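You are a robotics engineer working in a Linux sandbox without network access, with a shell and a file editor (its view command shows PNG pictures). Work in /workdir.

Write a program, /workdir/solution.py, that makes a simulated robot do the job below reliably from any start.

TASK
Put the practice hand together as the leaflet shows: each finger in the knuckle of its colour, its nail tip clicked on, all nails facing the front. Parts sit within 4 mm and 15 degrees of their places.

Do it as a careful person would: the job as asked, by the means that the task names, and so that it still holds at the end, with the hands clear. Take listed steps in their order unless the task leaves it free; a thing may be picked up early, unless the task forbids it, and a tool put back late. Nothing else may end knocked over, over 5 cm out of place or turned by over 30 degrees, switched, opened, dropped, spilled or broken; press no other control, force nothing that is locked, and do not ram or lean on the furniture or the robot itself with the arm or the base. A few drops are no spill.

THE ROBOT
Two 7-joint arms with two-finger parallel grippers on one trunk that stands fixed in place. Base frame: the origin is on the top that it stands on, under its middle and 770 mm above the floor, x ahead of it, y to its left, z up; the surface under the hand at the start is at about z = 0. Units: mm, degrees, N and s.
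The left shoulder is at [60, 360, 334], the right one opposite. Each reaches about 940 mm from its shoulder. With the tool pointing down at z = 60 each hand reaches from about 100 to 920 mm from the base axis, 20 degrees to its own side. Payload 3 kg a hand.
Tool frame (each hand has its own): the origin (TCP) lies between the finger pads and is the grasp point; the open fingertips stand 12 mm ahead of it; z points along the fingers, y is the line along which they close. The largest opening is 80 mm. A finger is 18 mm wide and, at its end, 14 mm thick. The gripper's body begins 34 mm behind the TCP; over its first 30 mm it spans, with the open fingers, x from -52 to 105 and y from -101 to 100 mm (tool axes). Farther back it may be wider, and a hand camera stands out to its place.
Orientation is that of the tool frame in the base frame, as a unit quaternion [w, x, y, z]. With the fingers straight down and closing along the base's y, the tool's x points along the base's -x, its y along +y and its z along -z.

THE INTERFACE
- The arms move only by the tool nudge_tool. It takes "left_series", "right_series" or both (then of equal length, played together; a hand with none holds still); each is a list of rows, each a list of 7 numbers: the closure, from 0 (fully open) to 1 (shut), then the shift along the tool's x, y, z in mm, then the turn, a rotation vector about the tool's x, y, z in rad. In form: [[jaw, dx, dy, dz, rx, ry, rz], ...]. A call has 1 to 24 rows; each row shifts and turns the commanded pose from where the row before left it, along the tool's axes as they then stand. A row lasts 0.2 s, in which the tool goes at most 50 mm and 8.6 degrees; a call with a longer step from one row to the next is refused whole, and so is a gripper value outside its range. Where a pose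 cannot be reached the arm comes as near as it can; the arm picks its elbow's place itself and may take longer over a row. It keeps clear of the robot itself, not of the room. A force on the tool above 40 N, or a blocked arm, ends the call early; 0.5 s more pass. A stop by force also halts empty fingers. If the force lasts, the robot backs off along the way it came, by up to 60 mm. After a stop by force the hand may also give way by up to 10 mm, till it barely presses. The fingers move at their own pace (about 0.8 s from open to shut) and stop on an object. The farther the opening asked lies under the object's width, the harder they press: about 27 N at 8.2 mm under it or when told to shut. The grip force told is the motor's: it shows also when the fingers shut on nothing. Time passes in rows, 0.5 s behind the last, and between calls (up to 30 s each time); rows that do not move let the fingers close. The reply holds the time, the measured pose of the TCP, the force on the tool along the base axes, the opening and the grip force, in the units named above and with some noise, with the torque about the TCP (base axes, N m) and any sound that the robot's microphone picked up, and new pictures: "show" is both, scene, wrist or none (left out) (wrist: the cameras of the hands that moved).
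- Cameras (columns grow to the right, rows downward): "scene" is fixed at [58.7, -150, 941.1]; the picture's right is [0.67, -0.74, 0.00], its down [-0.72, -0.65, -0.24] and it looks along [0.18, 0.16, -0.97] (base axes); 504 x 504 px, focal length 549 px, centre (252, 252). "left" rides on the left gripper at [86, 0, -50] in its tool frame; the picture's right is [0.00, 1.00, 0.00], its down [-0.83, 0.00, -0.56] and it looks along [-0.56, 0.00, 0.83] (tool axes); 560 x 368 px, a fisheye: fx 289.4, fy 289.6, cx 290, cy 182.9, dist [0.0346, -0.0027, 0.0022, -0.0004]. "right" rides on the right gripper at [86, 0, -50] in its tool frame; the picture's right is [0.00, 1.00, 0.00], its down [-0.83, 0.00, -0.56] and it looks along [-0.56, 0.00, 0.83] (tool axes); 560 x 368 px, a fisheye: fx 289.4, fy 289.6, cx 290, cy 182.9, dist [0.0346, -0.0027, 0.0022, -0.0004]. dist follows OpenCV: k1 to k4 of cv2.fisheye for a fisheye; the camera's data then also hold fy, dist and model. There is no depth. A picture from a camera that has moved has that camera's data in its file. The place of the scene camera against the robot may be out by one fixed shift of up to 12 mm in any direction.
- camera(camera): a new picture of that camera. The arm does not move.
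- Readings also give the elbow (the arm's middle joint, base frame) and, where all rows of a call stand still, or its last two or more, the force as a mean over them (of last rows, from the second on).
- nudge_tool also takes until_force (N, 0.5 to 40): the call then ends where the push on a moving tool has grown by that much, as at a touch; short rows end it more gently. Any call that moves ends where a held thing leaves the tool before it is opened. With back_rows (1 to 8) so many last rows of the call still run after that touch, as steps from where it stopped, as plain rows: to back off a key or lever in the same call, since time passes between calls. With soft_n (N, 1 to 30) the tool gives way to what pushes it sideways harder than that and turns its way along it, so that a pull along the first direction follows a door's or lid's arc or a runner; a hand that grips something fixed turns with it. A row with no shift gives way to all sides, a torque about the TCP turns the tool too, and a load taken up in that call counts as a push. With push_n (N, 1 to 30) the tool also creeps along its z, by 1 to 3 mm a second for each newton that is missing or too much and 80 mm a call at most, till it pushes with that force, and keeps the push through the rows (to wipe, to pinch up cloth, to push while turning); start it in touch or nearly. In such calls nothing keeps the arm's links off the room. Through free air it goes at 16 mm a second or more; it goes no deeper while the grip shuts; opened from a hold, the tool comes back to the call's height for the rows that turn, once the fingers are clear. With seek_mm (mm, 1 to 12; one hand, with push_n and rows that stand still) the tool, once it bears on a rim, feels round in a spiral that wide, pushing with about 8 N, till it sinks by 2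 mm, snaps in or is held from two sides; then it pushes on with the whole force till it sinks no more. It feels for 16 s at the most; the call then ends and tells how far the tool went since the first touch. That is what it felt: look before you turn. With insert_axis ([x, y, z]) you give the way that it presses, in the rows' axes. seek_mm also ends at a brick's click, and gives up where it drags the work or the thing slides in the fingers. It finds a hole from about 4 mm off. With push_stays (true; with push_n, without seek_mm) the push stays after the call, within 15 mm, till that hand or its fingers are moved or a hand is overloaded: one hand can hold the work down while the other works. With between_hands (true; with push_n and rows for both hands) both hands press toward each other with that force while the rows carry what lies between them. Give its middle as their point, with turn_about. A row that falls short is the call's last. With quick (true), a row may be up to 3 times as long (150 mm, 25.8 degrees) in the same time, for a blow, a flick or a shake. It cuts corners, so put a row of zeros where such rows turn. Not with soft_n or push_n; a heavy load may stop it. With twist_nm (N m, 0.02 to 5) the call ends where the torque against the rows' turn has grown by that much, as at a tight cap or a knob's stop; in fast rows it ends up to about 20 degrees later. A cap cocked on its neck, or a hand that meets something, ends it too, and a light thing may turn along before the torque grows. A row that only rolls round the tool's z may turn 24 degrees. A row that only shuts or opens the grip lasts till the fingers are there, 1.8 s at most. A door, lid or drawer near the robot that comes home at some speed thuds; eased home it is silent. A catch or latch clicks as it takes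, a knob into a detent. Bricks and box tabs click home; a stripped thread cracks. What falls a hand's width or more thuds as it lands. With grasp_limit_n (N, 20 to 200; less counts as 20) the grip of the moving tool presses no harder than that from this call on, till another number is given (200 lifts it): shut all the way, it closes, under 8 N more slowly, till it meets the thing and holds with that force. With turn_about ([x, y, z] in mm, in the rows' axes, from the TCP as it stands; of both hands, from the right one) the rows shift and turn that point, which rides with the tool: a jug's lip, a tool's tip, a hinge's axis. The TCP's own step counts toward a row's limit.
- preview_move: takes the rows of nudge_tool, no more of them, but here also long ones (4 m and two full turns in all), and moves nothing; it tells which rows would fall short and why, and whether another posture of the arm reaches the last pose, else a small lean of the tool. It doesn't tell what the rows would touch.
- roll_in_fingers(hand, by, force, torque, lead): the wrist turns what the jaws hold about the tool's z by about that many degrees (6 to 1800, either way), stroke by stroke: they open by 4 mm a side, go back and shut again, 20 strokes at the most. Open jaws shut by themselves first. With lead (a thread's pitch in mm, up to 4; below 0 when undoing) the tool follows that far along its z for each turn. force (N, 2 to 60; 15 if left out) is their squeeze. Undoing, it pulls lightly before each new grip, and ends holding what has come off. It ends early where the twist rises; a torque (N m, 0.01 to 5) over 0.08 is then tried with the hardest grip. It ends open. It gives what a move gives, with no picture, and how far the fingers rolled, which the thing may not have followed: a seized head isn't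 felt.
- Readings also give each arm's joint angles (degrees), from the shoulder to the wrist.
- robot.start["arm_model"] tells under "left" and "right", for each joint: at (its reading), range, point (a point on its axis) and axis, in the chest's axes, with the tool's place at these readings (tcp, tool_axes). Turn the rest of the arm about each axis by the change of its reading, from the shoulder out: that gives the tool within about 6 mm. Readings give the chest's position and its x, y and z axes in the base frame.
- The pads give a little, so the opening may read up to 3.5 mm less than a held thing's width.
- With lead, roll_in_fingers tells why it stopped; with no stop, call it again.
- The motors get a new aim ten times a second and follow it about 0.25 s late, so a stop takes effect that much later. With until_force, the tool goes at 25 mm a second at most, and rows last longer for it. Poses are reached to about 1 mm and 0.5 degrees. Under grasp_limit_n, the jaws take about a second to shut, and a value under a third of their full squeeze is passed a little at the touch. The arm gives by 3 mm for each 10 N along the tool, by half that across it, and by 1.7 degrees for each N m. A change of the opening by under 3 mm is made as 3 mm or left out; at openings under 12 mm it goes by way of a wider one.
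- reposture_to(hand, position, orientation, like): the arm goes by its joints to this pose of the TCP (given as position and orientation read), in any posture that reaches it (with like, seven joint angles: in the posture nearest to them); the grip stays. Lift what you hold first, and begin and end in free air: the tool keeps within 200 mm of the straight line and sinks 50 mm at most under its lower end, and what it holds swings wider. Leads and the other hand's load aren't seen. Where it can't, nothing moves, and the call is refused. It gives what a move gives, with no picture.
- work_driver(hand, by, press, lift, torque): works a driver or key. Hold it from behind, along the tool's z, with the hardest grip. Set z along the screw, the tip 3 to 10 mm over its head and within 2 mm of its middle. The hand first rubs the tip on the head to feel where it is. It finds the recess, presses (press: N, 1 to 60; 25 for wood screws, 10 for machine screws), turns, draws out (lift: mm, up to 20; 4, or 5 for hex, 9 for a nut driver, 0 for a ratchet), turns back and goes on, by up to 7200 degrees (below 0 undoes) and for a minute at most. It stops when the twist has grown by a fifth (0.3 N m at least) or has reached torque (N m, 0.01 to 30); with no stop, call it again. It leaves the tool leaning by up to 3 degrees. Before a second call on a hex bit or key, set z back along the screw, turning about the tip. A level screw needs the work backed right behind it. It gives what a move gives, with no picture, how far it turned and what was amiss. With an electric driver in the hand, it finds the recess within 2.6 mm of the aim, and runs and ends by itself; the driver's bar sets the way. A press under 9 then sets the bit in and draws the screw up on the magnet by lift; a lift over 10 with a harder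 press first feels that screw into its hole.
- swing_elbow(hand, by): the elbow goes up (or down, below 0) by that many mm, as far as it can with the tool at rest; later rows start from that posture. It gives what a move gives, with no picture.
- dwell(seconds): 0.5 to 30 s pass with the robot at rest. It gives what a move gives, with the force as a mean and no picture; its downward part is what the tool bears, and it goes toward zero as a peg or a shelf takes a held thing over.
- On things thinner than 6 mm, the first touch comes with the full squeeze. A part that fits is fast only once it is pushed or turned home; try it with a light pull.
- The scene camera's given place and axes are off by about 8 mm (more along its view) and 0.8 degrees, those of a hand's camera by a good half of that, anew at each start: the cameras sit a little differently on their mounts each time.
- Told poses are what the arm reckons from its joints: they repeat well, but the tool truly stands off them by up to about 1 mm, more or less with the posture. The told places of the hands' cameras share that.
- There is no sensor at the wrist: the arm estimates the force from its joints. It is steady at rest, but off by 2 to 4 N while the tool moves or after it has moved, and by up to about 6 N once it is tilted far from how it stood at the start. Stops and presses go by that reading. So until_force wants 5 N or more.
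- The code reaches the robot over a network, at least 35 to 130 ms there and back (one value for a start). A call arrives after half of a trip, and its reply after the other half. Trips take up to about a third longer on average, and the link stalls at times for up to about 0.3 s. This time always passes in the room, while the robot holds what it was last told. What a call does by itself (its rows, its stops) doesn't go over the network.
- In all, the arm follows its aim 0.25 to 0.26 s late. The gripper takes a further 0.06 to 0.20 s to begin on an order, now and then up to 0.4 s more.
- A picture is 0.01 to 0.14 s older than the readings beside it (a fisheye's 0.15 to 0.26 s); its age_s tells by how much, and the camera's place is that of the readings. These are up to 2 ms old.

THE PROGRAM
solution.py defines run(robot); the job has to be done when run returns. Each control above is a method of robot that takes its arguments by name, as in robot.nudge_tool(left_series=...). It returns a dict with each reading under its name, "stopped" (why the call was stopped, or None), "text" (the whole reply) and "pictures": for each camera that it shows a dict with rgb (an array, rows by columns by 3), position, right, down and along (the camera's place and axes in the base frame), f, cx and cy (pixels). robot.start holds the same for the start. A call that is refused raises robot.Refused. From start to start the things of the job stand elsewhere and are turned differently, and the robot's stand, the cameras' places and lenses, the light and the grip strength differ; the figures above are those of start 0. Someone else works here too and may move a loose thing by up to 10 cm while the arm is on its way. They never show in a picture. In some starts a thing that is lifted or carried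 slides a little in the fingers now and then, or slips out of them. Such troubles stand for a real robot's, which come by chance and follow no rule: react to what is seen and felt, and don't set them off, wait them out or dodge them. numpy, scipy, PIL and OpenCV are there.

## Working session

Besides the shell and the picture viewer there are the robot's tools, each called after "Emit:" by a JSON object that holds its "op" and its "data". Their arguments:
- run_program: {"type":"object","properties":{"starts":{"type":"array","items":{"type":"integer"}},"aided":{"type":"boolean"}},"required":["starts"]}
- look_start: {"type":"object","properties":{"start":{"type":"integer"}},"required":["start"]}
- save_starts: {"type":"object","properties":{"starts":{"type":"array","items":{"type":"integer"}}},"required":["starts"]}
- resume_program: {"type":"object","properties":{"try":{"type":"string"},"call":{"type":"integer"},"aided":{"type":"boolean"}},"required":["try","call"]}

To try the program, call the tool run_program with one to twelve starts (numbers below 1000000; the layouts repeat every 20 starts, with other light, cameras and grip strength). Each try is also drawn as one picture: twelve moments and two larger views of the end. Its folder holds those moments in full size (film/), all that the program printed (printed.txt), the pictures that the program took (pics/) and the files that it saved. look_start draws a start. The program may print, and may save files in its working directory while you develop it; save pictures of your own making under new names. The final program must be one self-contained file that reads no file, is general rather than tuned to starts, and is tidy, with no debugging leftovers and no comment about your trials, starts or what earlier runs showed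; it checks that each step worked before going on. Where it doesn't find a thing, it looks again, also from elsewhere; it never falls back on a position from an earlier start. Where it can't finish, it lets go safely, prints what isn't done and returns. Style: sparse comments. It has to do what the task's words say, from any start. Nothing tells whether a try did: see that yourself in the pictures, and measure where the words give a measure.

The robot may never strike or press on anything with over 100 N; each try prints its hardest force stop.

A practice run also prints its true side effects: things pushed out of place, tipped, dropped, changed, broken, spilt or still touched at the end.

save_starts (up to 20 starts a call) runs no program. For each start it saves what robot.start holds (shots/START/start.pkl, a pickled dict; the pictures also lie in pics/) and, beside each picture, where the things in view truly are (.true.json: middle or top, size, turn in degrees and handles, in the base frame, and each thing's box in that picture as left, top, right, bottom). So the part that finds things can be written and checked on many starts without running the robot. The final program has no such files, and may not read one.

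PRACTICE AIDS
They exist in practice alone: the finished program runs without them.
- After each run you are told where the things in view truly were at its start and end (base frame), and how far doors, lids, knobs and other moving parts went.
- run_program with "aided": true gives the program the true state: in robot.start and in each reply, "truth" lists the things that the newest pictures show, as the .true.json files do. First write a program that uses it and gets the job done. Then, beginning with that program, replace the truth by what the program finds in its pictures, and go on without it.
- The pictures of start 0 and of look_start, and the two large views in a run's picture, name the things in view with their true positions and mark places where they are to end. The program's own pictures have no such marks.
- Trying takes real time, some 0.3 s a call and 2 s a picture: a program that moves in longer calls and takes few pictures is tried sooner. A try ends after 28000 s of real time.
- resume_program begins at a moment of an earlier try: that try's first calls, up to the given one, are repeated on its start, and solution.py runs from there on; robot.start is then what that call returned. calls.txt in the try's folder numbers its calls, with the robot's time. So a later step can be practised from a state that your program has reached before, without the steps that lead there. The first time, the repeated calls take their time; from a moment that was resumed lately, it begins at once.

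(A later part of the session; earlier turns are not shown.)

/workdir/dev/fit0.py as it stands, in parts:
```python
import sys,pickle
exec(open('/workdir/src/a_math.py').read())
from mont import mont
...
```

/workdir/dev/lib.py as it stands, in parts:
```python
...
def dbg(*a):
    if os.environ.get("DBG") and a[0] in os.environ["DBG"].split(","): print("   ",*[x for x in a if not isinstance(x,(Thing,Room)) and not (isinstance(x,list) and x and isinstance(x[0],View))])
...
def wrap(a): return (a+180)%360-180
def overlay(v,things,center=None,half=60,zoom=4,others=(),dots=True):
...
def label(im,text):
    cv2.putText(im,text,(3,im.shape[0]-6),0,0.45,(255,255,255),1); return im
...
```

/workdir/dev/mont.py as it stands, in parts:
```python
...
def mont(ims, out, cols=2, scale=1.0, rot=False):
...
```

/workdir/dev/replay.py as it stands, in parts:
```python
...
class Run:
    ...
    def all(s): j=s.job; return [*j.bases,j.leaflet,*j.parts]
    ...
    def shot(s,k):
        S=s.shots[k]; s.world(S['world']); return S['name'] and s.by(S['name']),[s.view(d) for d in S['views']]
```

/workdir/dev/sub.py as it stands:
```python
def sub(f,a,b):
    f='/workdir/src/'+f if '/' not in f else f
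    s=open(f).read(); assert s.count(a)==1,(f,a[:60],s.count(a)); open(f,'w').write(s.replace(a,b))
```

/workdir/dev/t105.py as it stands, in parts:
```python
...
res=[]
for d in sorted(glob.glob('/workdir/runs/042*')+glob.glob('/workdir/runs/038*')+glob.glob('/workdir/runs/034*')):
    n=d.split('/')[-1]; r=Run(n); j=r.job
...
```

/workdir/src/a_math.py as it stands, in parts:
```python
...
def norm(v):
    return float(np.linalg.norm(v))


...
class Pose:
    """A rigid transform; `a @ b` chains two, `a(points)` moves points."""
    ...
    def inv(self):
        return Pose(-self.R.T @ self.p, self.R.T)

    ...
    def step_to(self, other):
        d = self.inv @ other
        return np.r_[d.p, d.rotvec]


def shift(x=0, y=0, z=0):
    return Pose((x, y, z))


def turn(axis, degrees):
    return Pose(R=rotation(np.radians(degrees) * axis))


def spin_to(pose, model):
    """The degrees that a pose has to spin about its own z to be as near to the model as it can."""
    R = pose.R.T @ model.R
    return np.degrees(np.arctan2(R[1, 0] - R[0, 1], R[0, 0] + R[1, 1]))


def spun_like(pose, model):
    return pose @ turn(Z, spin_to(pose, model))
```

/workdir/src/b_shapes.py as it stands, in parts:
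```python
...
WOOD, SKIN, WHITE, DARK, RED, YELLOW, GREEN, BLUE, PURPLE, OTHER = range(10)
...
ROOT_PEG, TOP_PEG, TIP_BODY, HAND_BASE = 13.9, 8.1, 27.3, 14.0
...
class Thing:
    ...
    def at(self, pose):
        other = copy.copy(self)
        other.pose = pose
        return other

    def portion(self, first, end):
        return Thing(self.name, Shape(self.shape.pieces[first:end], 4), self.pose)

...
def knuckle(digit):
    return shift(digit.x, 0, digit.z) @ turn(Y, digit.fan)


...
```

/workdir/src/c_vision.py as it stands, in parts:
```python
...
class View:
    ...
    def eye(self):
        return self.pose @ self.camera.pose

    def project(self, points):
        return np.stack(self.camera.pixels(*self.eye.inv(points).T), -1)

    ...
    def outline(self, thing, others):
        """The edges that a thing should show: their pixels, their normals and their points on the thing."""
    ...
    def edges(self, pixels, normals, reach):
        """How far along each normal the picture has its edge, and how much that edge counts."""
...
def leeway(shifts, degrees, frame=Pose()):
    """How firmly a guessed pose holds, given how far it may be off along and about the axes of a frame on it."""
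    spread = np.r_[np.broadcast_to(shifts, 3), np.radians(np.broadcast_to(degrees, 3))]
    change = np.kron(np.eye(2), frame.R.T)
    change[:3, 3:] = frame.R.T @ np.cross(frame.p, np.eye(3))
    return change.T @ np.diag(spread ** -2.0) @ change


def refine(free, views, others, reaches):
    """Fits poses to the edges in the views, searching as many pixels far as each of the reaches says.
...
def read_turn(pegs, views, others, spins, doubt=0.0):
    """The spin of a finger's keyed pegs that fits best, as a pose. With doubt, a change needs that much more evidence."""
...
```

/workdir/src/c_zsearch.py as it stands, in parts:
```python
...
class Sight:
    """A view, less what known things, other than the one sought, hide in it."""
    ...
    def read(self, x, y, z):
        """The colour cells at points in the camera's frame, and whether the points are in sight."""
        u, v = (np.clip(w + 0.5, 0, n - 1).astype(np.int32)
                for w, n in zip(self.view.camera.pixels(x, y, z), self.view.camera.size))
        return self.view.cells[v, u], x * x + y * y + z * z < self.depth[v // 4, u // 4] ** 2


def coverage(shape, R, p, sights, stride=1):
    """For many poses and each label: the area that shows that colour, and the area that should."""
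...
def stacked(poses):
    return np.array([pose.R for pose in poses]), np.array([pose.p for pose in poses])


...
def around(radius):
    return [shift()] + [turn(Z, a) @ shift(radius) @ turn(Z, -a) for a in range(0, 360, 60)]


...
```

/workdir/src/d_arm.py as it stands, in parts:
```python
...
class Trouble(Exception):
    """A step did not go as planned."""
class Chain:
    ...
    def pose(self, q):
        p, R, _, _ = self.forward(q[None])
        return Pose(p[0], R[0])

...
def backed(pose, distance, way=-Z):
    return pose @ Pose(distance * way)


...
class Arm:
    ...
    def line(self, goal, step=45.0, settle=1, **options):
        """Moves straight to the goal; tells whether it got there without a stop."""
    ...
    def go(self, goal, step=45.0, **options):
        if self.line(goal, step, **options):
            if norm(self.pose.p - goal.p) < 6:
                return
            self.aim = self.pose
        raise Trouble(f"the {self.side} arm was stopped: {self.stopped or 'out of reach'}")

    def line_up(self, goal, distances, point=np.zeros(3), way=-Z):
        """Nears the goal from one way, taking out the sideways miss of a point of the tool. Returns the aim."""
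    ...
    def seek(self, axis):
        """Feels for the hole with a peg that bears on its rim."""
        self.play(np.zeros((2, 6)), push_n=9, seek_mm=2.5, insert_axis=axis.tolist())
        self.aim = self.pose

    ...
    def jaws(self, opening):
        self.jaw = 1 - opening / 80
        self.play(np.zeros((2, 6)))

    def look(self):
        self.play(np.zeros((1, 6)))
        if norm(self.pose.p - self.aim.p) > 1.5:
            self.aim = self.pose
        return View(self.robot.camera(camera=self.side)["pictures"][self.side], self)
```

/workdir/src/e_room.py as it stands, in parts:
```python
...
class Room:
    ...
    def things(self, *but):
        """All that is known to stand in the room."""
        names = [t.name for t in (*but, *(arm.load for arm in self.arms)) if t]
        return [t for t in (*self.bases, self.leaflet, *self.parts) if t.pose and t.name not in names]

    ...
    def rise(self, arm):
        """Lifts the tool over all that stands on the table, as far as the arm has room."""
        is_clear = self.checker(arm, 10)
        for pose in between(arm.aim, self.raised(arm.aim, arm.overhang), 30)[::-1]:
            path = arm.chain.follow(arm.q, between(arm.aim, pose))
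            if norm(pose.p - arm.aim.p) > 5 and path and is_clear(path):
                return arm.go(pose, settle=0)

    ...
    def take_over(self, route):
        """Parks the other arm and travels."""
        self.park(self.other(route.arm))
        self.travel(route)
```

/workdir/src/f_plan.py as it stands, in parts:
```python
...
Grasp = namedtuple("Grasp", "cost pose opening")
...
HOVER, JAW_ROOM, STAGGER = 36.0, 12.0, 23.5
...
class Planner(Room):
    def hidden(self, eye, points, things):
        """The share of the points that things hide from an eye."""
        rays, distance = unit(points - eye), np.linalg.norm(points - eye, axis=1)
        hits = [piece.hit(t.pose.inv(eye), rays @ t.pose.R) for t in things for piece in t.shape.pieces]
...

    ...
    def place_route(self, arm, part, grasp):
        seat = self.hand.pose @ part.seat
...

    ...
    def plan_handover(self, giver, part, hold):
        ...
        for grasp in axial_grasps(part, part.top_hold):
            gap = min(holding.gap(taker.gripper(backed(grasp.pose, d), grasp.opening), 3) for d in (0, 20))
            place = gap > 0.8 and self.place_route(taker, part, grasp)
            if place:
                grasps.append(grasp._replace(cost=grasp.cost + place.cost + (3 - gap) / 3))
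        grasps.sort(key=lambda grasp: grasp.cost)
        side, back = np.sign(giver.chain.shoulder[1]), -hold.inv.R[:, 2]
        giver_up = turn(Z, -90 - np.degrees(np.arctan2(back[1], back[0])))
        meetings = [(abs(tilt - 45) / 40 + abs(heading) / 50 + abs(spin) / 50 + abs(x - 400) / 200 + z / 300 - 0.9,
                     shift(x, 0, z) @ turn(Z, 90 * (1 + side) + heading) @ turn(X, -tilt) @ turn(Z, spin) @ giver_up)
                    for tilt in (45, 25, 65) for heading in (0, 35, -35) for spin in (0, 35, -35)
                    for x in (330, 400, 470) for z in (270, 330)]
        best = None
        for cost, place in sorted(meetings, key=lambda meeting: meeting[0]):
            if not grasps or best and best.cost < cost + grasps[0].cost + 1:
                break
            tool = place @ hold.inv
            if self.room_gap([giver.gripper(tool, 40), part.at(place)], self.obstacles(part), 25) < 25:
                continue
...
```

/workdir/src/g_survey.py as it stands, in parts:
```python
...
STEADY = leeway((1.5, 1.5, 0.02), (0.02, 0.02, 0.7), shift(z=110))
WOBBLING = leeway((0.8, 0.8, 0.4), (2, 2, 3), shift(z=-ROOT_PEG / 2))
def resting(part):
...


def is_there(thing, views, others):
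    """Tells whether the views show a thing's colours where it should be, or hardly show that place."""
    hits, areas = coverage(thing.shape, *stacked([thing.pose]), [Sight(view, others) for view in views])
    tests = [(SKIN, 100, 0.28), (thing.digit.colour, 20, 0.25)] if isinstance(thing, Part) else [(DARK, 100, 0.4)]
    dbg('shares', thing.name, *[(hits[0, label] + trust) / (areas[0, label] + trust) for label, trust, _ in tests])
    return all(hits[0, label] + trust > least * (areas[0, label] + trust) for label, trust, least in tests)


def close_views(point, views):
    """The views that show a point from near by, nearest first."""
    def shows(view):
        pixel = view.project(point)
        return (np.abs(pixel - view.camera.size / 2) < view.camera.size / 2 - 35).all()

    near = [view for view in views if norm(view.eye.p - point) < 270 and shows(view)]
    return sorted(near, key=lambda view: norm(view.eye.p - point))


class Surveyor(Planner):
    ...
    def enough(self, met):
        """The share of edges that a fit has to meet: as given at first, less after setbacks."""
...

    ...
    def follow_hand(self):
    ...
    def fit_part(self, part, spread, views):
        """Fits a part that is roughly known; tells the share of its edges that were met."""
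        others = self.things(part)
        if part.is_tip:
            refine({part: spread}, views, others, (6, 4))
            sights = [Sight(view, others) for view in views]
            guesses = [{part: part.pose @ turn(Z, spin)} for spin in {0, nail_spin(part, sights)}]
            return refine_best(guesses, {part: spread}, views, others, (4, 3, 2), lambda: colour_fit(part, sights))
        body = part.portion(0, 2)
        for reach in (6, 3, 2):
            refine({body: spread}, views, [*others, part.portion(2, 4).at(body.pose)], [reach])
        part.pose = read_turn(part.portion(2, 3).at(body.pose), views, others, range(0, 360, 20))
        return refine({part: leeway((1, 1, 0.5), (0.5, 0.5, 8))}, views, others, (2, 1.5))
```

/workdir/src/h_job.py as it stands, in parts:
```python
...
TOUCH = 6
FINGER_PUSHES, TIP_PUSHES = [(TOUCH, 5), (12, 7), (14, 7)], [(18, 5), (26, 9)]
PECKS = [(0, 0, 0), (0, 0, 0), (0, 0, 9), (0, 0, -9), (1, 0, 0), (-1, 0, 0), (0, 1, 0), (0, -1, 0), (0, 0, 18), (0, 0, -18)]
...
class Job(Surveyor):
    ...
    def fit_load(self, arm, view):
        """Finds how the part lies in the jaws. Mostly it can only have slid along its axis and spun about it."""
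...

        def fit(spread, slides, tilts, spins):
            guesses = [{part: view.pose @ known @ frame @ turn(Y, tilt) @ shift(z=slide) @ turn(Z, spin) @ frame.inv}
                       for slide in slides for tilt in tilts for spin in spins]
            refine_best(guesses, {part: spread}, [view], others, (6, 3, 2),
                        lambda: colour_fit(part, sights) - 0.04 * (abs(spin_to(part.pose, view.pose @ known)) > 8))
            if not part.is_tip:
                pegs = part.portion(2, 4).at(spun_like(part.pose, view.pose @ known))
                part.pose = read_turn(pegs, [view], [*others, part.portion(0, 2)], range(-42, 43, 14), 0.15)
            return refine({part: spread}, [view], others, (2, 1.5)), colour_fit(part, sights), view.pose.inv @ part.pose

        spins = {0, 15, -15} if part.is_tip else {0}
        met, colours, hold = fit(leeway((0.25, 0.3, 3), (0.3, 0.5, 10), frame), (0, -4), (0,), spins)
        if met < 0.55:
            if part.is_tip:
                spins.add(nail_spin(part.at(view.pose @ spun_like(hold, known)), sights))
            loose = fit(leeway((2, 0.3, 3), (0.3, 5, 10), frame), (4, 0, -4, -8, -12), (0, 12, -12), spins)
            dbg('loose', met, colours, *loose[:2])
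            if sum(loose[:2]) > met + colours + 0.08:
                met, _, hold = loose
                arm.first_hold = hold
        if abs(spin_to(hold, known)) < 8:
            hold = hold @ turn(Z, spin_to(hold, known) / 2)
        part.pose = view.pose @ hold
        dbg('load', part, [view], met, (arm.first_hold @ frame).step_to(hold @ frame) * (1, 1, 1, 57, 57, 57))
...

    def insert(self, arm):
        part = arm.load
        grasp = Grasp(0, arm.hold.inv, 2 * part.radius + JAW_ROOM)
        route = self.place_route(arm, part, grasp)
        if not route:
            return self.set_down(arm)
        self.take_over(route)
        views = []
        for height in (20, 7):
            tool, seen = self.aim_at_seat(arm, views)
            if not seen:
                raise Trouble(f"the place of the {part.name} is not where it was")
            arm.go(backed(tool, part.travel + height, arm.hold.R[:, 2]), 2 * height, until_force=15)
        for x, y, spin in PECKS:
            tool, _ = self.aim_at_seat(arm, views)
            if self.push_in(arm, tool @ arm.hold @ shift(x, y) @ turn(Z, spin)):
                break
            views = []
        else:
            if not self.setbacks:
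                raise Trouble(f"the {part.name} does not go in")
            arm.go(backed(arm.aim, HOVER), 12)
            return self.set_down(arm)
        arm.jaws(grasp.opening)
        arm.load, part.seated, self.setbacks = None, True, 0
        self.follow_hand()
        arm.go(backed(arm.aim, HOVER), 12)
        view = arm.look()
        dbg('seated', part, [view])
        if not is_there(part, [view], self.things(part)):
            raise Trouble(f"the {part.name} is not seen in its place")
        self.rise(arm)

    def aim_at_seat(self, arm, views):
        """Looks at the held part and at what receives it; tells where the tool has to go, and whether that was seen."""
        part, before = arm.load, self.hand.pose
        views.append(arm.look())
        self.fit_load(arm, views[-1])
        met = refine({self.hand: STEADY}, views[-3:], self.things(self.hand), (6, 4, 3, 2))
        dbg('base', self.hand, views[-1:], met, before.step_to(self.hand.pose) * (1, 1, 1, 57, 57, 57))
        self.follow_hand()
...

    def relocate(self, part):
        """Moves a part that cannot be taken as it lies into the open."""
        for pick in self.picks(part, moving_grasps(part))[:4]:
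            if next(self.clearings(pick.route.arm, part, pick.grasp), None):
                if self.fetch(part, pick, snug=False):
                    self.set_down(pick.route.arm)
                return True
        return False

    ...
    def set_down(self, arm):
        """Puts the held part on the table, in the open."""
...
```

View /workdir/v/a.png

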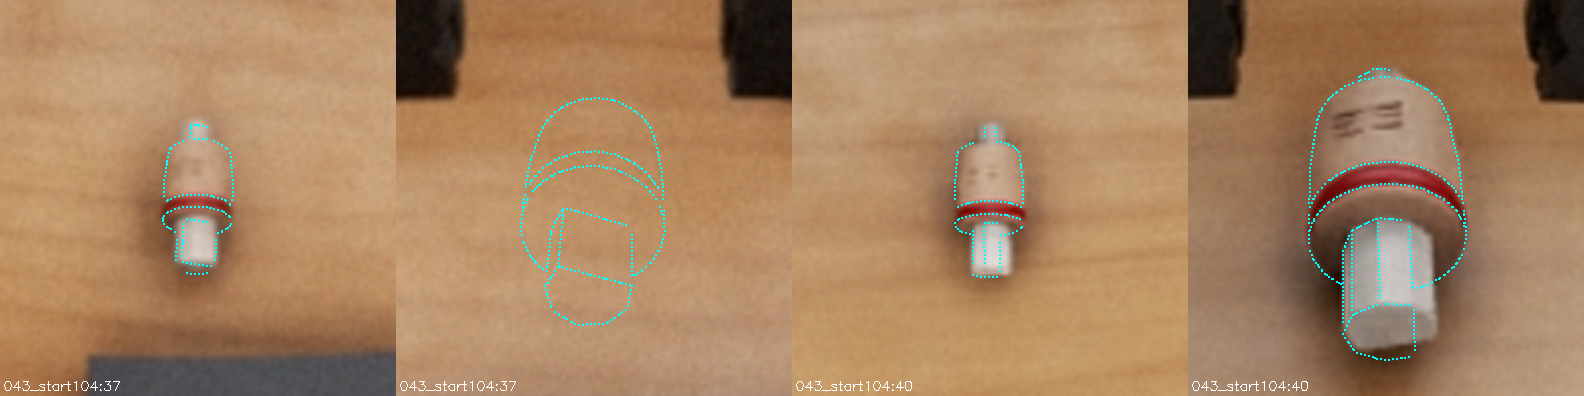

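```bash
cd /workdir/dev; cat > /tmp/p.py <<'EOF'
from sub import sub
s=open('/workdir/src/h_job.py').read()
a=s.index("    def insert(self, arm):"); b=s.index("    def relocate(self, part):")
new='''    def insert(self, arm):
        part, first = arm.load, arm.hold
        grasp = Grasp(0, arm.hold.inv, 2 * part.radius + JAW_ROOM)
        route = self.place_route(arm, part, grasp)
        if not route:
            return self.set_down(arm)
        self.take_over(route)
        views = []
        for height in (20, 7):
            seat = self.sight_seat(arm, views, self.enough(0.53))
            arm.go(seat @ shift(z=part.travel + height) @ arm.hold.inv, 2 * height, until_force=15)
        for x, y, spin in PECKS:
            if self.push_in(arm, self.sight_seat(arm, views, self.enough(0.44)) @ shift(x, y) @ turn(Z, spin)):
                return self.let_go(arm, grasp.opening)
            if tilt(first, arm.hold) > 10:
                break
            views = []
        else:
            if not self.setbacks:
                raise Trouble(f"the {part.name} does not go in")
        arm.go(backed(arm.aim, HOVER), 12)
        self.set_down(arm)

    def sight_seat(self, arm, views, least):
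        """Looks at the held part and at what receives it; tells the pose of the seat."""
        part, before = arm.load, self.hand.pose
        views.append(arm.look())
        self.fit_load(arm, views[-1])
        met = refine({self.hand: STEADY}, views[-3:], self.things(self.hand), (6, 4, 3, 2))
        dbg('base', self.hand, views[-1:], met, before.step_to(self.hand.pose) * (1, 1, 1, 57, 57, 57))
        self.follow_hand()
        if part.is_tip:
            finger = self.fingers[self.tips.index(part)].at(self.hand.pose @ knuckle(part.digit))
            near = refine({finger: WOBBLING}, views[-3:], self.things(finger), (6, 4, 3, 2))
            seat = finger.pose @ shift(z=finger.length)
            dbg('base', finger, views[-1:], near, (self.hand.pose @ part.seat).step_to(seat) * (1, 1, 1, 57, 57, 57))
        else:
            first = 3 + 3 * self.fingers.index(part)
            socket, others = self.hand.portion(first, first + 3), [self.hand.portion(0, 3), *self.things(self.hand)]
            near = refine({socket: leeway((1, 1, 0.02), 0.02, part.seat)}, views[-3:], others, (3, 2, 1.5))
            seat = socket.pose @ part.seat
            dbg('socket', near, (self.hand.pose @ part.seat).step_to(seat)[:3])
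        met = (met + near) / 2
        if met < least or met < 0.7 and not is_there(self.hand, views, self.things(self.hand)):
            raise Trouble(f"the place of the {part.name} is not where it was")
        return seat

    def push_in(self, arm, seat):
        """Lowers the held part to its seat; if it does not go home, lifts it off again."""
        def short():
            return seat.inv((arm.pose @ arm.hold).p)[2]

        part, hold, up = arm.load, arm.hold, arm.hold.R[:, 2]
        foot = hold((0, 0, 0 if part.is_tip else -ROOT_PEG))
        aim = arm.line_up(seat @ hold.inv, [part.travel + height for height in (5, 3, 1.2)], foot, up)
        for force, depth in TIP_PUSHES if part.is_tip else FINGER_PUSHES:
            arm.line(backed(aim, -depth, up), 1.2, until_force=force)
            firm = force > TOUCH
            if firm and not part.is_tip and short() > part.travel - 3:
                arm.seek(-up)
                aim = backed(arm.aim, -short(), up)
            home = "snap" in arm.text if part.is_tip else abs(short()) < 3
            if firm and not home:
                self.fit_load(arm, arm.look())
            dbg('down', short(), arm.pose.step_to(seat @ hold.inv) * (1, 1, 1, 57, 57, 57), arm.force, home, tilt(hold, arm.hold))
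            if home or tilt(hold, arm.hold) > 6 or firm and short() > part.travel - 2:
                break
        home = home or -3 < short() < 1 and tilt(hold, arm.hold) < 6
        height = up @ aim.inv(arm.pose.p)
        arm.go(backed(aim, height if home else height + part.travel + 6 - short(), up), 4)
        return home

    def let_go(self, arm, opening):
        """Leaves the held part in its seat, and checks that it stays there."""
        part = arm.load
        arm.jaws(opening)
        arm.load, part.seated, self.setbacks = None, True, 0
        self.follow_hand()
        arm.go(backed(arm.aim, HOVER), 12)
        view = arm.look()
        dbg('seated', part, [view])
        if not is_there(part, [view], self.things(part)):
            raise Trouble(f"the {part.name} is not seen in its place")
        self.rise(arm)

'''
open('/workdir/src/h_job.py','w').write(s[:a]+new+s[b:])
sub('a_math.py','''def spun_like(''','''def tilt(a, b):
    """The degrees between the z axes of two poses."""
    return np.degrees(np.arccos(np.clip(a.R[:, 2] @ b.R[:, 2], -1, 1)))


def spun_like(''')
sub('h_job.py','''        def fit(spread, slides, tilts, spins):
            guesses = [{part: view.pose @ known @ frame @ turn(Y, tilt) @ shift(z=slide) @ turn(Z, spin) @ frame.inv}
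                       for slide in slides for tilt in tilts for spin in spins]''','''        def fit(spread, slides, leans, spins):
            guesses = [{part: view.pose @ known @ frame @ turn(Y, lean) @ shift(z=slide) @ turn(Z, spin) @ frame.inv}
                       for slide in slides for lean in leans for spin in spins]''')
sub('h_job.py','(4, 0, -4, -8, -12), (0, 12, -12), spins)','(4, 0, -4, -8, -12), (0, 12, -12, 26, -26), spins)')
sub('f_plan.py','''abs(tilt - 45) / 40''','''abs(slant - 45) / 40''')
sub('f_plan.py','''turn(X, -tilt)''','''turn(X, -slant)''')
sub('f_plan.py','''for tilt in (45, 25, 65)''','''for slant in (45, 25, 65)''')
sub('g_survey.py','''    hits, areas = coverage(thing.shape, *stacked([thing.pose]), [Sight(view, others) for view in views])
''','''    poses = [thing.pose @ spot for spot in around(2)]
    hits, areas = coverage(thing.shape, *stacked(poses), [Sight(view, others) for view in views])
''')
sub('g_survey.py','''*[(hits[0, label] + trust) / (areas[0, label] + trust) for label, trust, _ in tests])
    return all(hits[0, label] + trust > least * (areas[0, label] + trust) for label, trust, least in tests)''','''*[((hits[:, label] + trust) / (areas[:, label] + trust)).max() for label, trust, _ in tests])
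    passed = [hits[:, label] + trust > least * (areas[:, label] + trust) for label, trust, least in tests]
    return np.all(passed, axis=0).any()''')
EOF
PYTHONPATH=. python3 /tmp/p.py; grep -n "aim_at_seat\|tilt" ../src/*.py | cut -c1-140
cat > t112.py <<'EOF'
from replay import *
# is_there on seated shots: with the part, and the same seat in the picture before it was put in
res=[]
for d in sorted(glob.glob('/workdir/runs/043*')+glob.glob('/workdir/runs/042*')):
    n=d.split('/')[-1]; r=Run(n); j=r.job
    def sh(p,views):
        hits,areas=coverage(p.shape,*stacked([p.pose@s for s in around(2)]),[Sight(v,j.things(p)) for v in views])
        a=(hits[:,SKIN]+100)/(areas[:,SKIN]+100); b=(hits[:,p.digit.colour]+20)/(areas[:,p.digit.colour]+20)
        return round(float(np.minimum(a/0.28,b/0.25).max()),2), round(float(np.minimum(a/0.28,b/0.25)[0]),2)
    for k,S in enumerate(r.shots):
        if S['tag']=='seated':
            p,views=r.shot(k); res.append((sh(p,views),'there',n[-3:],k,p.name))
            # other parts not yet seated: would they be taken as there?
            for q in j.parts:
                if not q.seated and (not q.is_tip or j.fingers[j.tips.index(q)].seated):
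                    keep=q.pose; q.pose=j.hand.pose@q.seat
                    if close_views(q.centre,views) and j.hidden(views[0].eye.p,q.pose(q.shape.points[::7]),j.things(q)+views[0].carried)<0.3: res.append((sh(q,views),'absent',n[-3:],k,q.name))
                    q.pose=keep
print(sorted(x for x in res if x[1]=='there')[:8])
ab=sorted(x for x in res if x[1]=='absent'); print(len(ab),sum(x[0][0]>1 for x in ab),sum(x[0][1]>1 for x in ab),ab[-8:])
EOF
python3 t112.py
```

```text
../src/a_math.py:79:def tilt(a, b):
../src/h_job.py:178:            if tilt(first, arm.hold) > 10:
../src/h_job.py:228:            dbg('down', short(), arm.pose.step_to(seat @ hold.inv) * (1, 1, 1, 57, 57, 57), arm.force, home, tilt(hold, 
../src/h_job.py:229:            if home or tilt(hold, arm.hold) > 6 or firm and short() > part.travel - 2:
../src/h_job.py:231:        home = home or -3 < short() < 1 and tilt(hold, arm.hold) < 6
[((0.7, 0.7), 'there', '108', 80, 'thumb finger'), ((1.35, 1.26), 'there', '105', 27, 'index finger'), ((1.37, 1.26), 'there', '100', 27, 'index finger'), ((1.61, 1.6), 'there', '102', 83, 'index nail tip'), ((1.62, 1.62), 'there', '100', 9, 'middle finger'), ((1.65, 1.65), 'there', '100', 18, 'ring finger'), ((1.76, 0.62), 'there', '106', 112, 'little nail tip'), ((1.78, 1.69), 'there', 't86', 27, 'index finger')]
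260 71 25 [((3.24, 2.96), 'absent', '101', 9, 'little finger'), ((3.26, 2.93), 'absent', 't84', 9, 'little finger'), ((3.28, 2.91), 'absent', '107', 27, 'thumb finger'), ((3.28, 3.19), 'absent', '102', 9, 'little finger'), ((3.29, 3.27), 'absent', 't80', 9, 'little finger'), ((3.31, 3.31), 'absent', '105', 9, 'little finger'), ((3.33, 2.79), 'absent', '104', 9, 'little finger'), ((3.43, 3.1), 'absent', '106', 27, 'thumb finger')]
```

```bash
cd /workdir/dev; cat >> t112.py <<'EOF'
for kind in ('finger','tip'):
    a=[x for x in ab if x[4].endswith(kind)]; print(kind,len(a),sum(x[0][0]>1 for x in a),sum(x[0][1]>1 for x in a),a[-3:])
    t=sorted(x for x in res if x[1]=='there' and x[4].endswith(kind)); print('  there',t[:3], sorted(x[0][1] for x in t)[:6])
EOF
python3 t112.py | tail -4
```

```text
finger 72 70 25 [((3.31, 3.31), 'absent', '105', 9, 'little finger'), ((3.33, 2.79), 'absent', '104', 9, 'little finger'), ((3.43, 3.1), 'absent', '106', 27, 'thumb finger')]
  there [((0.7, 0.7), 'there', '108', 80, 'thumb finger'), ((1.35, 1.26), 'there', '105', 27, 'index finger'), ((1.37, 1.26), 'there', '100', 27, 'index finger')] [0.7, 1.26, 1.26, 1.62, 1.65, 1.69]
tip 188 1 0 [((0.68, 0.57), 'absent', '111', 74, 'little nail tip'), ((0.7, 0.4), 'absent', '109', 27, 'index nail tip'), ((1.8, 0.31), 'absent', '103', 57, 'middle nail tip')]
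  there [((1.61, 1.6), 'there', '102', 83, 'index nail tip'), ((1.76, 0.62), 'there', '106', 112, 'little nail tip'), ((1.78, 1.7), 'there', 't86', 98, 'middle nail tip')] [0.62, 0.97, 1.19, 1.6, 1.64, 1.66]
```

```bash
cd /workdir/dev; cat > /tmp/p.py <<'EOF'
from sub import sub
s=open('/workdir/src/g_survey.py').read()
a=s.index("def is_there("); b=s.index("def close_views(")
new='''def is_there(thing, views, others):
    """Tells whether the views show a thing's colours where it should be, or hardly show that place."""
    tests, poses = [(DARK, 100, 0.4)], [thing.pose]
    if isinstance(thing, Part):
        tests = [(SKIN, 100, 0.28), (thing.digit.colour, 20, 0.25)]
        poses = [thing.pose @ spot for spot in around(2)] if thing.is_tip else poses
    hits, areas = coverage(thing.shape, *stacked(poses), [Sight(view, others) for view in views])
    dbg('shares', thing.name, *[((hits[:, label] + trust) / (areas[:, label] + trust)).max() for label, trust, _ in tests])
    passed = [hits[:, label] + trust > least * (areas[:, label] + trust) for label, trust, least in tests]
    return np.all(passed, axis=0).any()


'''
open('/workdir/src/g_survey.py','w').write(s[:a]+new+s[b:])
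EOF
PYTHONPATH=. python3 /tmp/p.py
cat > t113.py <<'EOF'
from replay import *
import re
# lying fingers: spin read at the fetch (top peg only vs both pegs) against the spin found at the hand-over
for d in sorted(sum([glob.glob('/workdir/runs/%s*'%n) for n in sys.argv[1:]],[])):
    n=d.split('/')[-1]; r=Run(n); j=r.job; T=[(S['tag'],S['name']) for S in r.shots]
    for k in range(len(T)-3):
        nm=T[k][1]
        if not (nm and nm.endswith('finger') and T[k][0]=='fit' and T[k+1]==('load',nm) and T[k+2]==('fit',nm)): continue
        e=k+2
        while T[e+1]==('fit',nm): e+=1
        p,_=r.shot(e); giver=[a for a in j.arms if a.load][0]; true=giver.pose.inv@p.pose
        p,_=r.shot(k+1); first=giver.first_hold if giver.load else None
        lo=giver.pose.inv@p.pose
        # hold as gripped = recorded 'hold' before the load fit
        gripped=giver.hold
        p,views=r.shot(k); rec=p.pose; others=j.things(p)
        e0=spin_to(gripped,true)
        out=[]
        for por in ((2,4),(3,4)):
            q=read_turn(p.portion(*por).at(rec),views,others+[p.portion(0,2).at(rec)],range(0,360,20))
            out.append(wrap(e0-spin_to(rec,q)))
        print(n[-3:],k,nm[:5],'top peg err %.0f'%e0,'after load %.0f'%spin_to(lo,true),'both %.0f root %.0f'%tuple(out),flush=True)
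EOF
(python3 t113.py 043 042 > /tmp/a.txt 2>&1 & python3 t113.py 038 034 033 > /tmp/b.txt 2>&1; wait); cat /tmp/a.txt /tmp/b.txt | cut -c1-100
```

```text
t84 37 thumb top peg err -83 after load -32 both 7 root 6
t86 37 thumb top peg err 168 after load 164 both 1 root 1
t97 38 thumb top peg err -141 after load -142 both -6 root -6
101 37 thumb top peg err -22 after load -0 both -4 root -4
102 37 thumb top peg err 8 after load 4 both 3 root 3
104 40 thumb top peg err 82 after load 82 both 3 root 3
105 38 thumb top peg err 158 after load -159 both -1 root -1
106 37 thumb top peg err -161 after load -161 both -1 root -1
108 38 thumb top peg err -3 after load -1 both -5 root -5
108 86 thumb top peg err -1 after load -0 both -1 root -1
t41 37 thumb top peg err -22 after load 0 both -2 root -2
t42 37 thumb top peg err 117 after load 116 both -2 root -2
t44 29 thumb top peg err 160 after load 162 both 2 root 2
t45 41 thumb top peg err -41 after load -1 both -2 root -2
t46 37 thumb top peg err -29 after load -2 both -2 root -2
t48 38 thumb top peg err 7 after load 7 both 9 root 13
t48 45 thumb top peg err -3 after load -2 both -3 root -2
t52 37 thumb top peg err 21 after load -1 both -3 root -3
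t57 38 thumb top peg err 91 after load 45 both -4 root -4
t59 37 thumb top peg err 75 after load 37 both -157 root -157
t64 35 thumb top peg err 68 after load 40 both 1 root 1
t64 48 littl top peg err -7 after load -5 both -7 root -6
t65 42 thumb top peg err 3 after load 3 both 3 root 3
t68 38 thumb top peg err 4 after load 2 both -1 root 1
t77 38 thumb top peg err -5 after load -6 both -5 root -5
```

```bash
cd /workdir/dev; cat > /tmp/p.py <<'EOF'
from sub import sub
sub('g_survey.py',"read_turn(part.portion(2, 3).at(body.pose), views, others, range(0, 360, 20))","read_turn(part.portion(2, 4).at(body.pose), views, [*others, body], range(0, 360, 20))")
EOF
PYTHONPATH=. python3 /tmp/p.py
cat > t114.py <<'EOF'
from replay import *
res=[]
for d in sorted(sum([glob.glob('/workdir/runs/%s*'%n) for n in sys.argv[1:]],[])):
    n=d.split('/')[-1]; r=Run(n); j=r.job
    for k,S in enumerate(r.shots):
        if S['tag']=='fit' and S['name'].endswith('finger'):
            p,views=r.shot(k); rec=p.pose; held=any(a.load for a in j.arms)
            if not held and not p.standing: continue
            t0=time.time(); p.pose=rec@turn(Z,37)
            met=j.fit_part(p,leeway(2,(1.5,1.5,15)) if held else resting(p),views)
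            e=spin_to(rec,p.pose); res.append((e,norm(rec.p-p.pose.p),time.time()-t0))
            if abs(e)>4 or res[-1][1]>0.5: print(n[-3:],k,p.name,held,'%.0f %.2f met %.2f'%(e,res[-1][1],met),flush=True)
print(len(res),np.percentile(np.abs(res),[50,90,99],axis=0).round(2).tolist())
EOF
(python3 t114.py 043 > /tmp/a.txt 2>&1 & python3 t114.py 042 038 > /tmp/b.txt 2>&1; wait); cat /tmp/a.txt /tmp/b.txt | cut -c1-100
```

```text
100 19 index finger False -0 0.55 met 0.74
101 19 index finger False -0 0.57 met 0.79
103 19 index finger False -0 0.91 met 0.66
104 19 index finger False 7 0.63 met 0.65
104 43 thumb finger True -2 1.60 met 0.64
105 19 index finger False -0 0.54 met 0.69
107 19 index finger False -0 1.23 met 0.63
108 19 index finger False 6 0.24 met 0.63
108 88 thumb finger True -124 0.26 met 0.52
109 19 index finger False -0 1.29 met 0.73
110 20 index finger False -0 0.90 met 0.78
111 19 index finger False -13 0.63 met 0.60
65 [[0.39, 0.1, 0.66], [2.89, 0.61, 0.76], [53.0, 1.4, 0.83]]
t64 19 index finger False 1 1.10 met 0.71
t64 50 little finger True -1 0.74 met 0.69
t65 32 little finger False 10 0.03 met 0.75
t65 44 thumb finger True 159 0.13 met 0.66
t67 19 index finger False -0 0.63 met 0.72
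t68 19 index finger False 0 0.70 met 0.69
t71 19 index finger False -1 0.56 met 0.69
t74 19 index finger False -0 0.59 met 0.69
t77 19 index finger False 1 0.60 met 0.69
t80 19 index finger False 1 1.18 met 0.72
t80 37 thumb finger False 5 0.06 met 0.79
t83 19 index finger False -0 0.53 met 0.68
t84 39 thumb finger True 162 0.16 met 0.70
t95 19 index finger False 0 0.99 met 0.79
86 [[0.22, 0.09, 0.67], [1.19, 0.55, 0.78], [159.13, 1.11, 0.81]]
```

```bash
cd /workdir/dev; cat > /tmp/p.py <<'EOF'
from sub import sub
sub('g_survey.py',"""        part.pose = read_turn(part.portion(2, 4).at(body.pose), views, [*others, body], range(0, 360, 20))""",
"""        pegs = part.portion(2, 4 if abs(body.pose.R[2, 2]) < 0.3 else 3).at(body.pose)
        part.pose = read_turn(pegs, views, [*others, body], range(0, 360, 20))""")
EOF
PYTHONPATH=. python3 /tmp/p.py
(python3 t114.py 043 > /tmp/a.txt 2>&1 & python3 t114.py 042 038 > /tmp/b.txt 2>&1; wait); cat /tmp/a.txt /tmp/b.txt | cut -c1-100
```

```text
100 19 index finger False 1 0.58 met 0.75
101 19 index finger False -0 0.58 met 0.79
103 19 index finger False -1 0.88 met 0.66
104 19 index finger False 7 0.61 met 0.65
104 42 thumb finger True -4 0.32 met 0.71
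104 43 thumb finger True -2 1.62 met 0.63
105 19 index finger False 0 0.54 met 0.69
105 41 thumb finger True 124 0.29 met 0.61
107 19 index finger False -1 1.24 met 0.64
108 19 index finger False 6 0.25 met 0.63
108 88 thumb finger True -84 0.32 met 0.53
109 19 index finger False -0 1.29 met 0.73
110 20 index finger False -1 0.90 met 0.78
111 19 index finger False 0 0.55 met 0.61
65 [[0.33, 0.1, 0.49], [1.98, 0.58, 0.54], [98.22, 1.41, 0.58]]
t64 19 index finger False 1 0.94 met 0.71
t64 28 little finger False 9 0.18 met 0.77
t64 50 little finger True -1 0.75 met 0.69
t65 44 thumb finger True 128 0.12 met 0.69
t67 19 index finger False -1 0.63 met 0.72
t68 19 index finger False 0 0.69 met 0.69
t71 19 index finger False -0 0.56 met 0.70
t74 19 index finger False -1 0.59 met 0.69
t77 19 index finger False 1 0.61 met 0.69
t80 19 index finger False 1 1.14 met 0.72
t83 19 index finger False -0 0.52 met 0.68
t84 39 thumb finger True 162 0.17 met 0.70
t84 40 thumb finger True -5 0.23 met 0.67
t95 19 index finger False 0 0.99 met 0.78
86 [[0.29, 0.09, 0.49], [1.52, 0.54, 0.52], [132.81, 1.02, 0.57]]
```

```bash
cd /workdir/dev; cat > t115.py <<'EOF'
from replay import *
ims=[]
for a in '043_start105:41 043_start108:88 038_start65:44 042_start84:39 043_start107:19 043_start109:19'.split():
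    n,k=a.split(':'); r=Run(n); j=r.job; out=[]
    p,views=r.shot(int(k)); rec=p.pose; others=j.things(p); body=p.portion(0,2)
    for occ in (0,1):
        for off in (0,7,37):
            q=read_turn(p.portion(2,3).at(rec@turn(Z,off)),views,others+[body]*occ,range(0,360,20)); out.append(round(spin_to(rec,q)))
    ims.append(label(overlay(views[-1],[p],p.centre,50,4,others),a))
    j.fit_part(p,resting(p),views)
    print(a,out,rec.step_to(p.pose)[:3], rec.p[2])
mont(ims,'/workdir/v/a.png',3)
EOF
python3 t115.py
```

```text
043_start105:41 [0, 2, 4, -22, 4, -20] [ 0.13 -0.4   0.59] 329.6386630226059
043_start108:88 [-12, -10, 0, 2, -11, -5] [ 0.05 -0.15  0.87] 331.4293243980531
038_start65:44 [-2, -3, -2, -1, 1, -2] [-0.    0.13  0.09] 330.17435930896636
042_start84:39 [-1, 0, -1, -1, 0, -1] [ 0.   -0.01 -0.01] 271.16750391121724
043_start107:19 [2, 2, 4, 1, 0, 1] [ 1.58 -0.02 -0.82] 21.116285005155856
043_start109:19 [0, 1, 0, 1, 1, 0] [-1.35  0.12  0.03] 20.243595215542612
```

View /workdir/v/a.png

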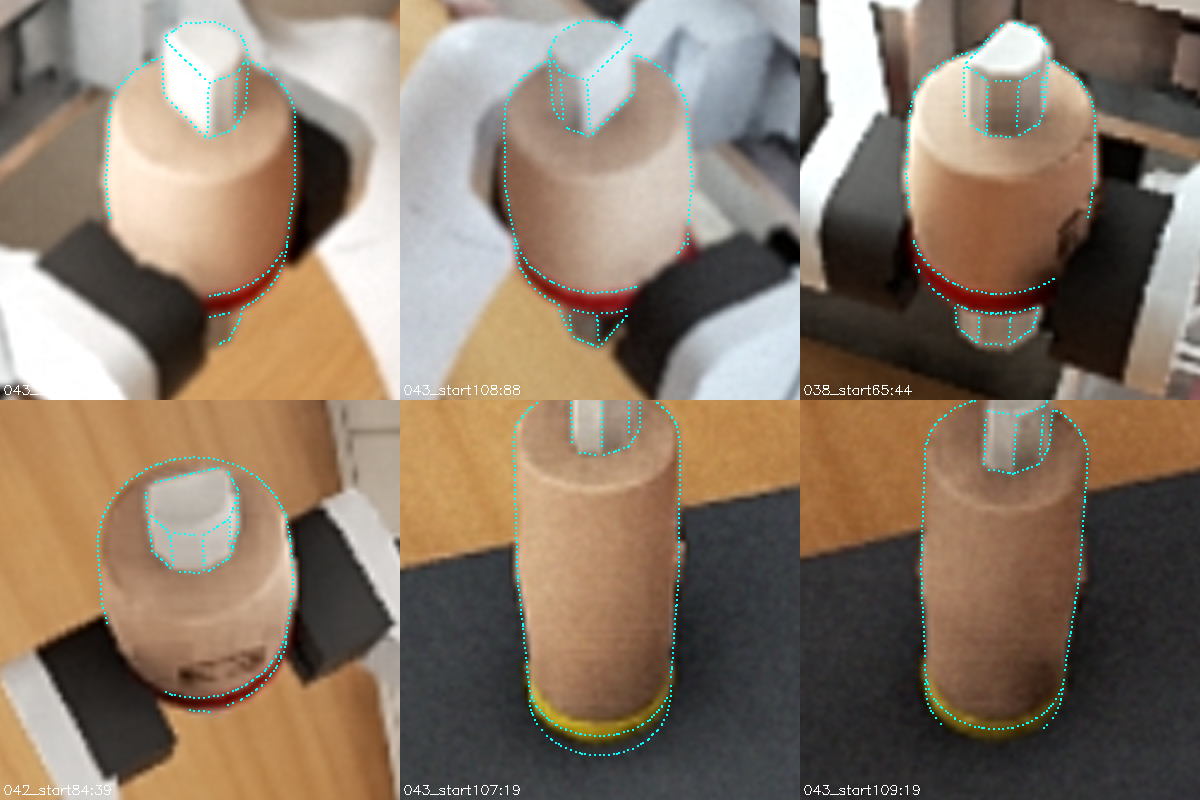

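```bash
cd /workdir/dev; cat > t116.py <<'EOF'
from replay import *
import collections
R=collections.defaultdict(list)
for d in sorted(sum([glob.glob('/workdir/runs/%s*'%n) for n in sys.argv[1:]],[])):
    n=d.split('/')[-1]; r=Run(n); j=r.job
    L=open(d+'/log.txt').read()
    for k,S in enumerate(r.shots):
        if S['tag']=='fit' and S['name'].endswith('finger'):
            p,views=r.shot(k); rec=p.pose
            if any(a.load for a in j.arms) or not p.standing: continue
            others=j.things(p); tool=views[-1].pose; res=[]
            for dx,dz in ((0,0),(-1.2,0),(1.2,0),(-2.4,0),(2.4,0)):
                p.pose=Pose(rec.p*(1,1,0)+tool.R[:,0]*dx+19.8*Z,rec.R)
                refine({p:resting(p)},views,others,(3,2,2)); met=refine({p:resting(p)},views,others,(2,1.5))
                top=p.pose((0,0,p.deep_hold))-rec((0,0,p.deep_hold))
                res.append((met,top@tool.R[:,0],p.pose.p[2],np.degrees((p.pose.R[:,2]-rec.R[:,2])@tool.R[:,0])))
            b=max(res); R[p.name].append((res[0][0],*b,rec.p[2]))
            if abs(b[1])>0.35 or abs(b[3])>0.6: print(n[-3:],k,p.name,'z %.1f'%rec.p[2],'best',np.round(b,2),flush=True)
for k,v in R.items(): print(k,len(v),np.mean(v,0).round(2),np.std(v,0).round(2))
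EOF
(python3 t116.py 043 > /tmp/a.txt 2>&1 & python3 t116.py 042 038 > /tmp/b.txt 2>&1; wait); cat /tmp/a.txt /tmp/b.txt | cut -c1-130
```

```text
100 19 index finger z 20.5 best [ 0.74 -0.69 19.91  0.21]
103 19 index finger z 20.9 best [ 0.65 -0.1  20.64 -0.89]
104 19 index finger z 21.0 best [ 0.66 -0.92 20.3   0.2 ]
105 19 index finger z 21.4 best [ 0.7  -0.32 21.05 -1.07]
105 51 thumb finger z 14.0 best [ 0.39  0.82 18.86  0.17]
107 19 index finger z 21.1 best [ 0.66 -0.61 20.56 -0.96]
107 37 thumb finger z 14.7 best [ 0.65  2.13 17.33  0.56]
108 10 ring finger z 21.3 best [ 0.79 -0.38 20.94 -0.35]
108 19 index finger z 22.4 best [ 0.65 -1.09 21.33 -1.1 ]
109 19 index finger z 20.2 best [ 0.76 -1.16 19.26  0.7 ]
109 37 thumb finger z 14.3 best [ 0.42  1.06 19.4   0.  ]
110 20 index finger z 20.4 best [ 0.81 -0.67 19.91  0.49]
110 38 thumb finger z 14.2 best [ 0.57  2.5  17.66  0.11]
111 10 ring finger z 21.2 best [ 0.74 -0.38 20.85 -0.33]
111 19 index finger z 21.4 best [ 0.68 -1.41 20.44  0.9 ]
111 37 thumb finger z 13.8 best [ 0.59  3.44 18.5   0.09]
middle finger 12 [ 0.81  0.81 -0.17 20.42 -0.16 20.58] [0.02 0.03 0.07 0.3  0.06 0.33]
ring finger 12 [ 0.81  0.82 -0.19 20.5  -0.2  20.66] [0.04 0.04 0.12 0.36 0.09 0.41]
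index finger 12 [ 0.7   0.71 -0.66 20.37 -0.08 20.94] [0.05 0.05 0.4  0.52 0.7  0.56]
little finger 12 [ 0.78  0.79 -0.17 20.75 -0.2  20.92] [0.04 0.04 0.1  0.27 0.13 0.3 ]
thumb finger 7 [ 0.53  0.6   1.42 18.84  0.16 15.87] [0.17 0.15 1.21 1.02 0.17 2.68]
t60 19 index finger z 20.5 best [ 0.78 -0.4  20.07 -0.04]
t64 19 index finger z 20.9 best [ 0.68 -0.48 20.45  0.07]
t65 19 index finger z 21.9 best [ 0.7  -0.79 21.17 -0.76]
t65 22 index finger z 20.3 best [ 0.78  0.1  20.38  0.8 ]
t67 19 index finger z 21.8 best [ 0.73 -1.24 20.87 -1.22]
t67 37 thumb finger z 15.1 best [ 0.59  1.45 17.04  0.21]
t68 19 index finger z 21.2 best [ 0.73 -1.03 20.3  -0.22]
t71 19 index finger z 21.6 best [ 0.69 -0.59 20.96 -1.16]
t71 39 thumb finger z 13.8 best [ 0.55  3.39 18.39  0.11]
t74 19 index finger z 21.4 best [ 0.71 -0.78 20.61 -0.77]
t75 19 index finger z 20.6 best [ 0.76 -0.51 20.1   0.05]
t77 19 index finger z 21.3 best [ 0.71 -1.48 20.16  0.61]
t80 19 index finger z 20.6 best [ 0.77 -1.38 19.53  0.79]
t83 19 index finger z 20.7 best [ 0.77 -0.98 19.98  0.9 ]
t84 19 index finger z 20.8 best [ 0.7  -0.02 20.61 -1.12]
t86 19 index finger z 20.9 best [ 0.72 -0.45 20.49 -0.88]
t95 19 index finger z 20.6 best [ 0.79 -0.95 19.85  0.28]
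t95 37 thumb finger z 20.1 best [ 0.81 -0.44 19.62 -0.04]
t97 19 index finger z 21.1 best [ 0.71 -0.61 20.37 -1.01]
middle finger 16 [ 0.82  0.82 -0.14 20.25 -0.14 20.37] [0.03 0.03 0.07 0.34 0.05 0.35]
ring finger 16 [ 0.83  0.83 -0.09 20.42 -0.11 20.48] [0.03 0.03 0.07 0.33 0.06 0.36]
index finger 17 [ 0.72  0.73 -0.7  20.38 -0.24 21.  ] [0.03 0.03 0.43 0.4  0.72 0.45]
little finger 16 [ 0.81  0.81 -0.15 20.71 -0.22 20.84] [0.04 0.04 0.07 0.29 0.08 0.29]
thumb finger 9 [ 0.7   0.75  0.45 19.5   0.   18.88] [0.17 0.1  1.16 1.04 0.16 2.41]
```

```bash
cd /workdir/dev; cat > t117.py <<'EOF'
from replay import *
ims=[]
for a in sys.argv[1:]:
    n,k=a.split(':'); r=Run(n); j=r.job
    p,views=r.shot(int(k)); v=views[-1]; others=j.things(p)
    im=overlay(v,[],p.centre,75,4.5,others)
    o=v.outline(p,others); off,w=v.edges(o.pixels,o.normals,3); c=np.round(v.project(p.centre))
    for u,nn,f,ww in zip(o.pixels,o.normals,off,w):
        a0=(im.shape[0]-1-((u-c+75)*4.5)).round().astype(int); b0=(im.shape[0]-1-((u+nn*f-c+75)*4.5)).round().astype(int)
        cv2.line(im,tuple(map(int,a0)),tuple(map(int,b0)),(0,255,0) if ww>0 else (0,0,255),1); cv2.circle(im,tuple(map(int,a0)),1,(255,255,0) if ww>0 else (0,0,255),-1)
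    ims.append(label(im[:,150:-150].copy(),a))
mont(ims,'/workdir/v/a.png',4)
EOF
python3 t117.py 043_start107:19 043_start109:19 042_start80:19 043_start109:10
```

```text
(no output)
```

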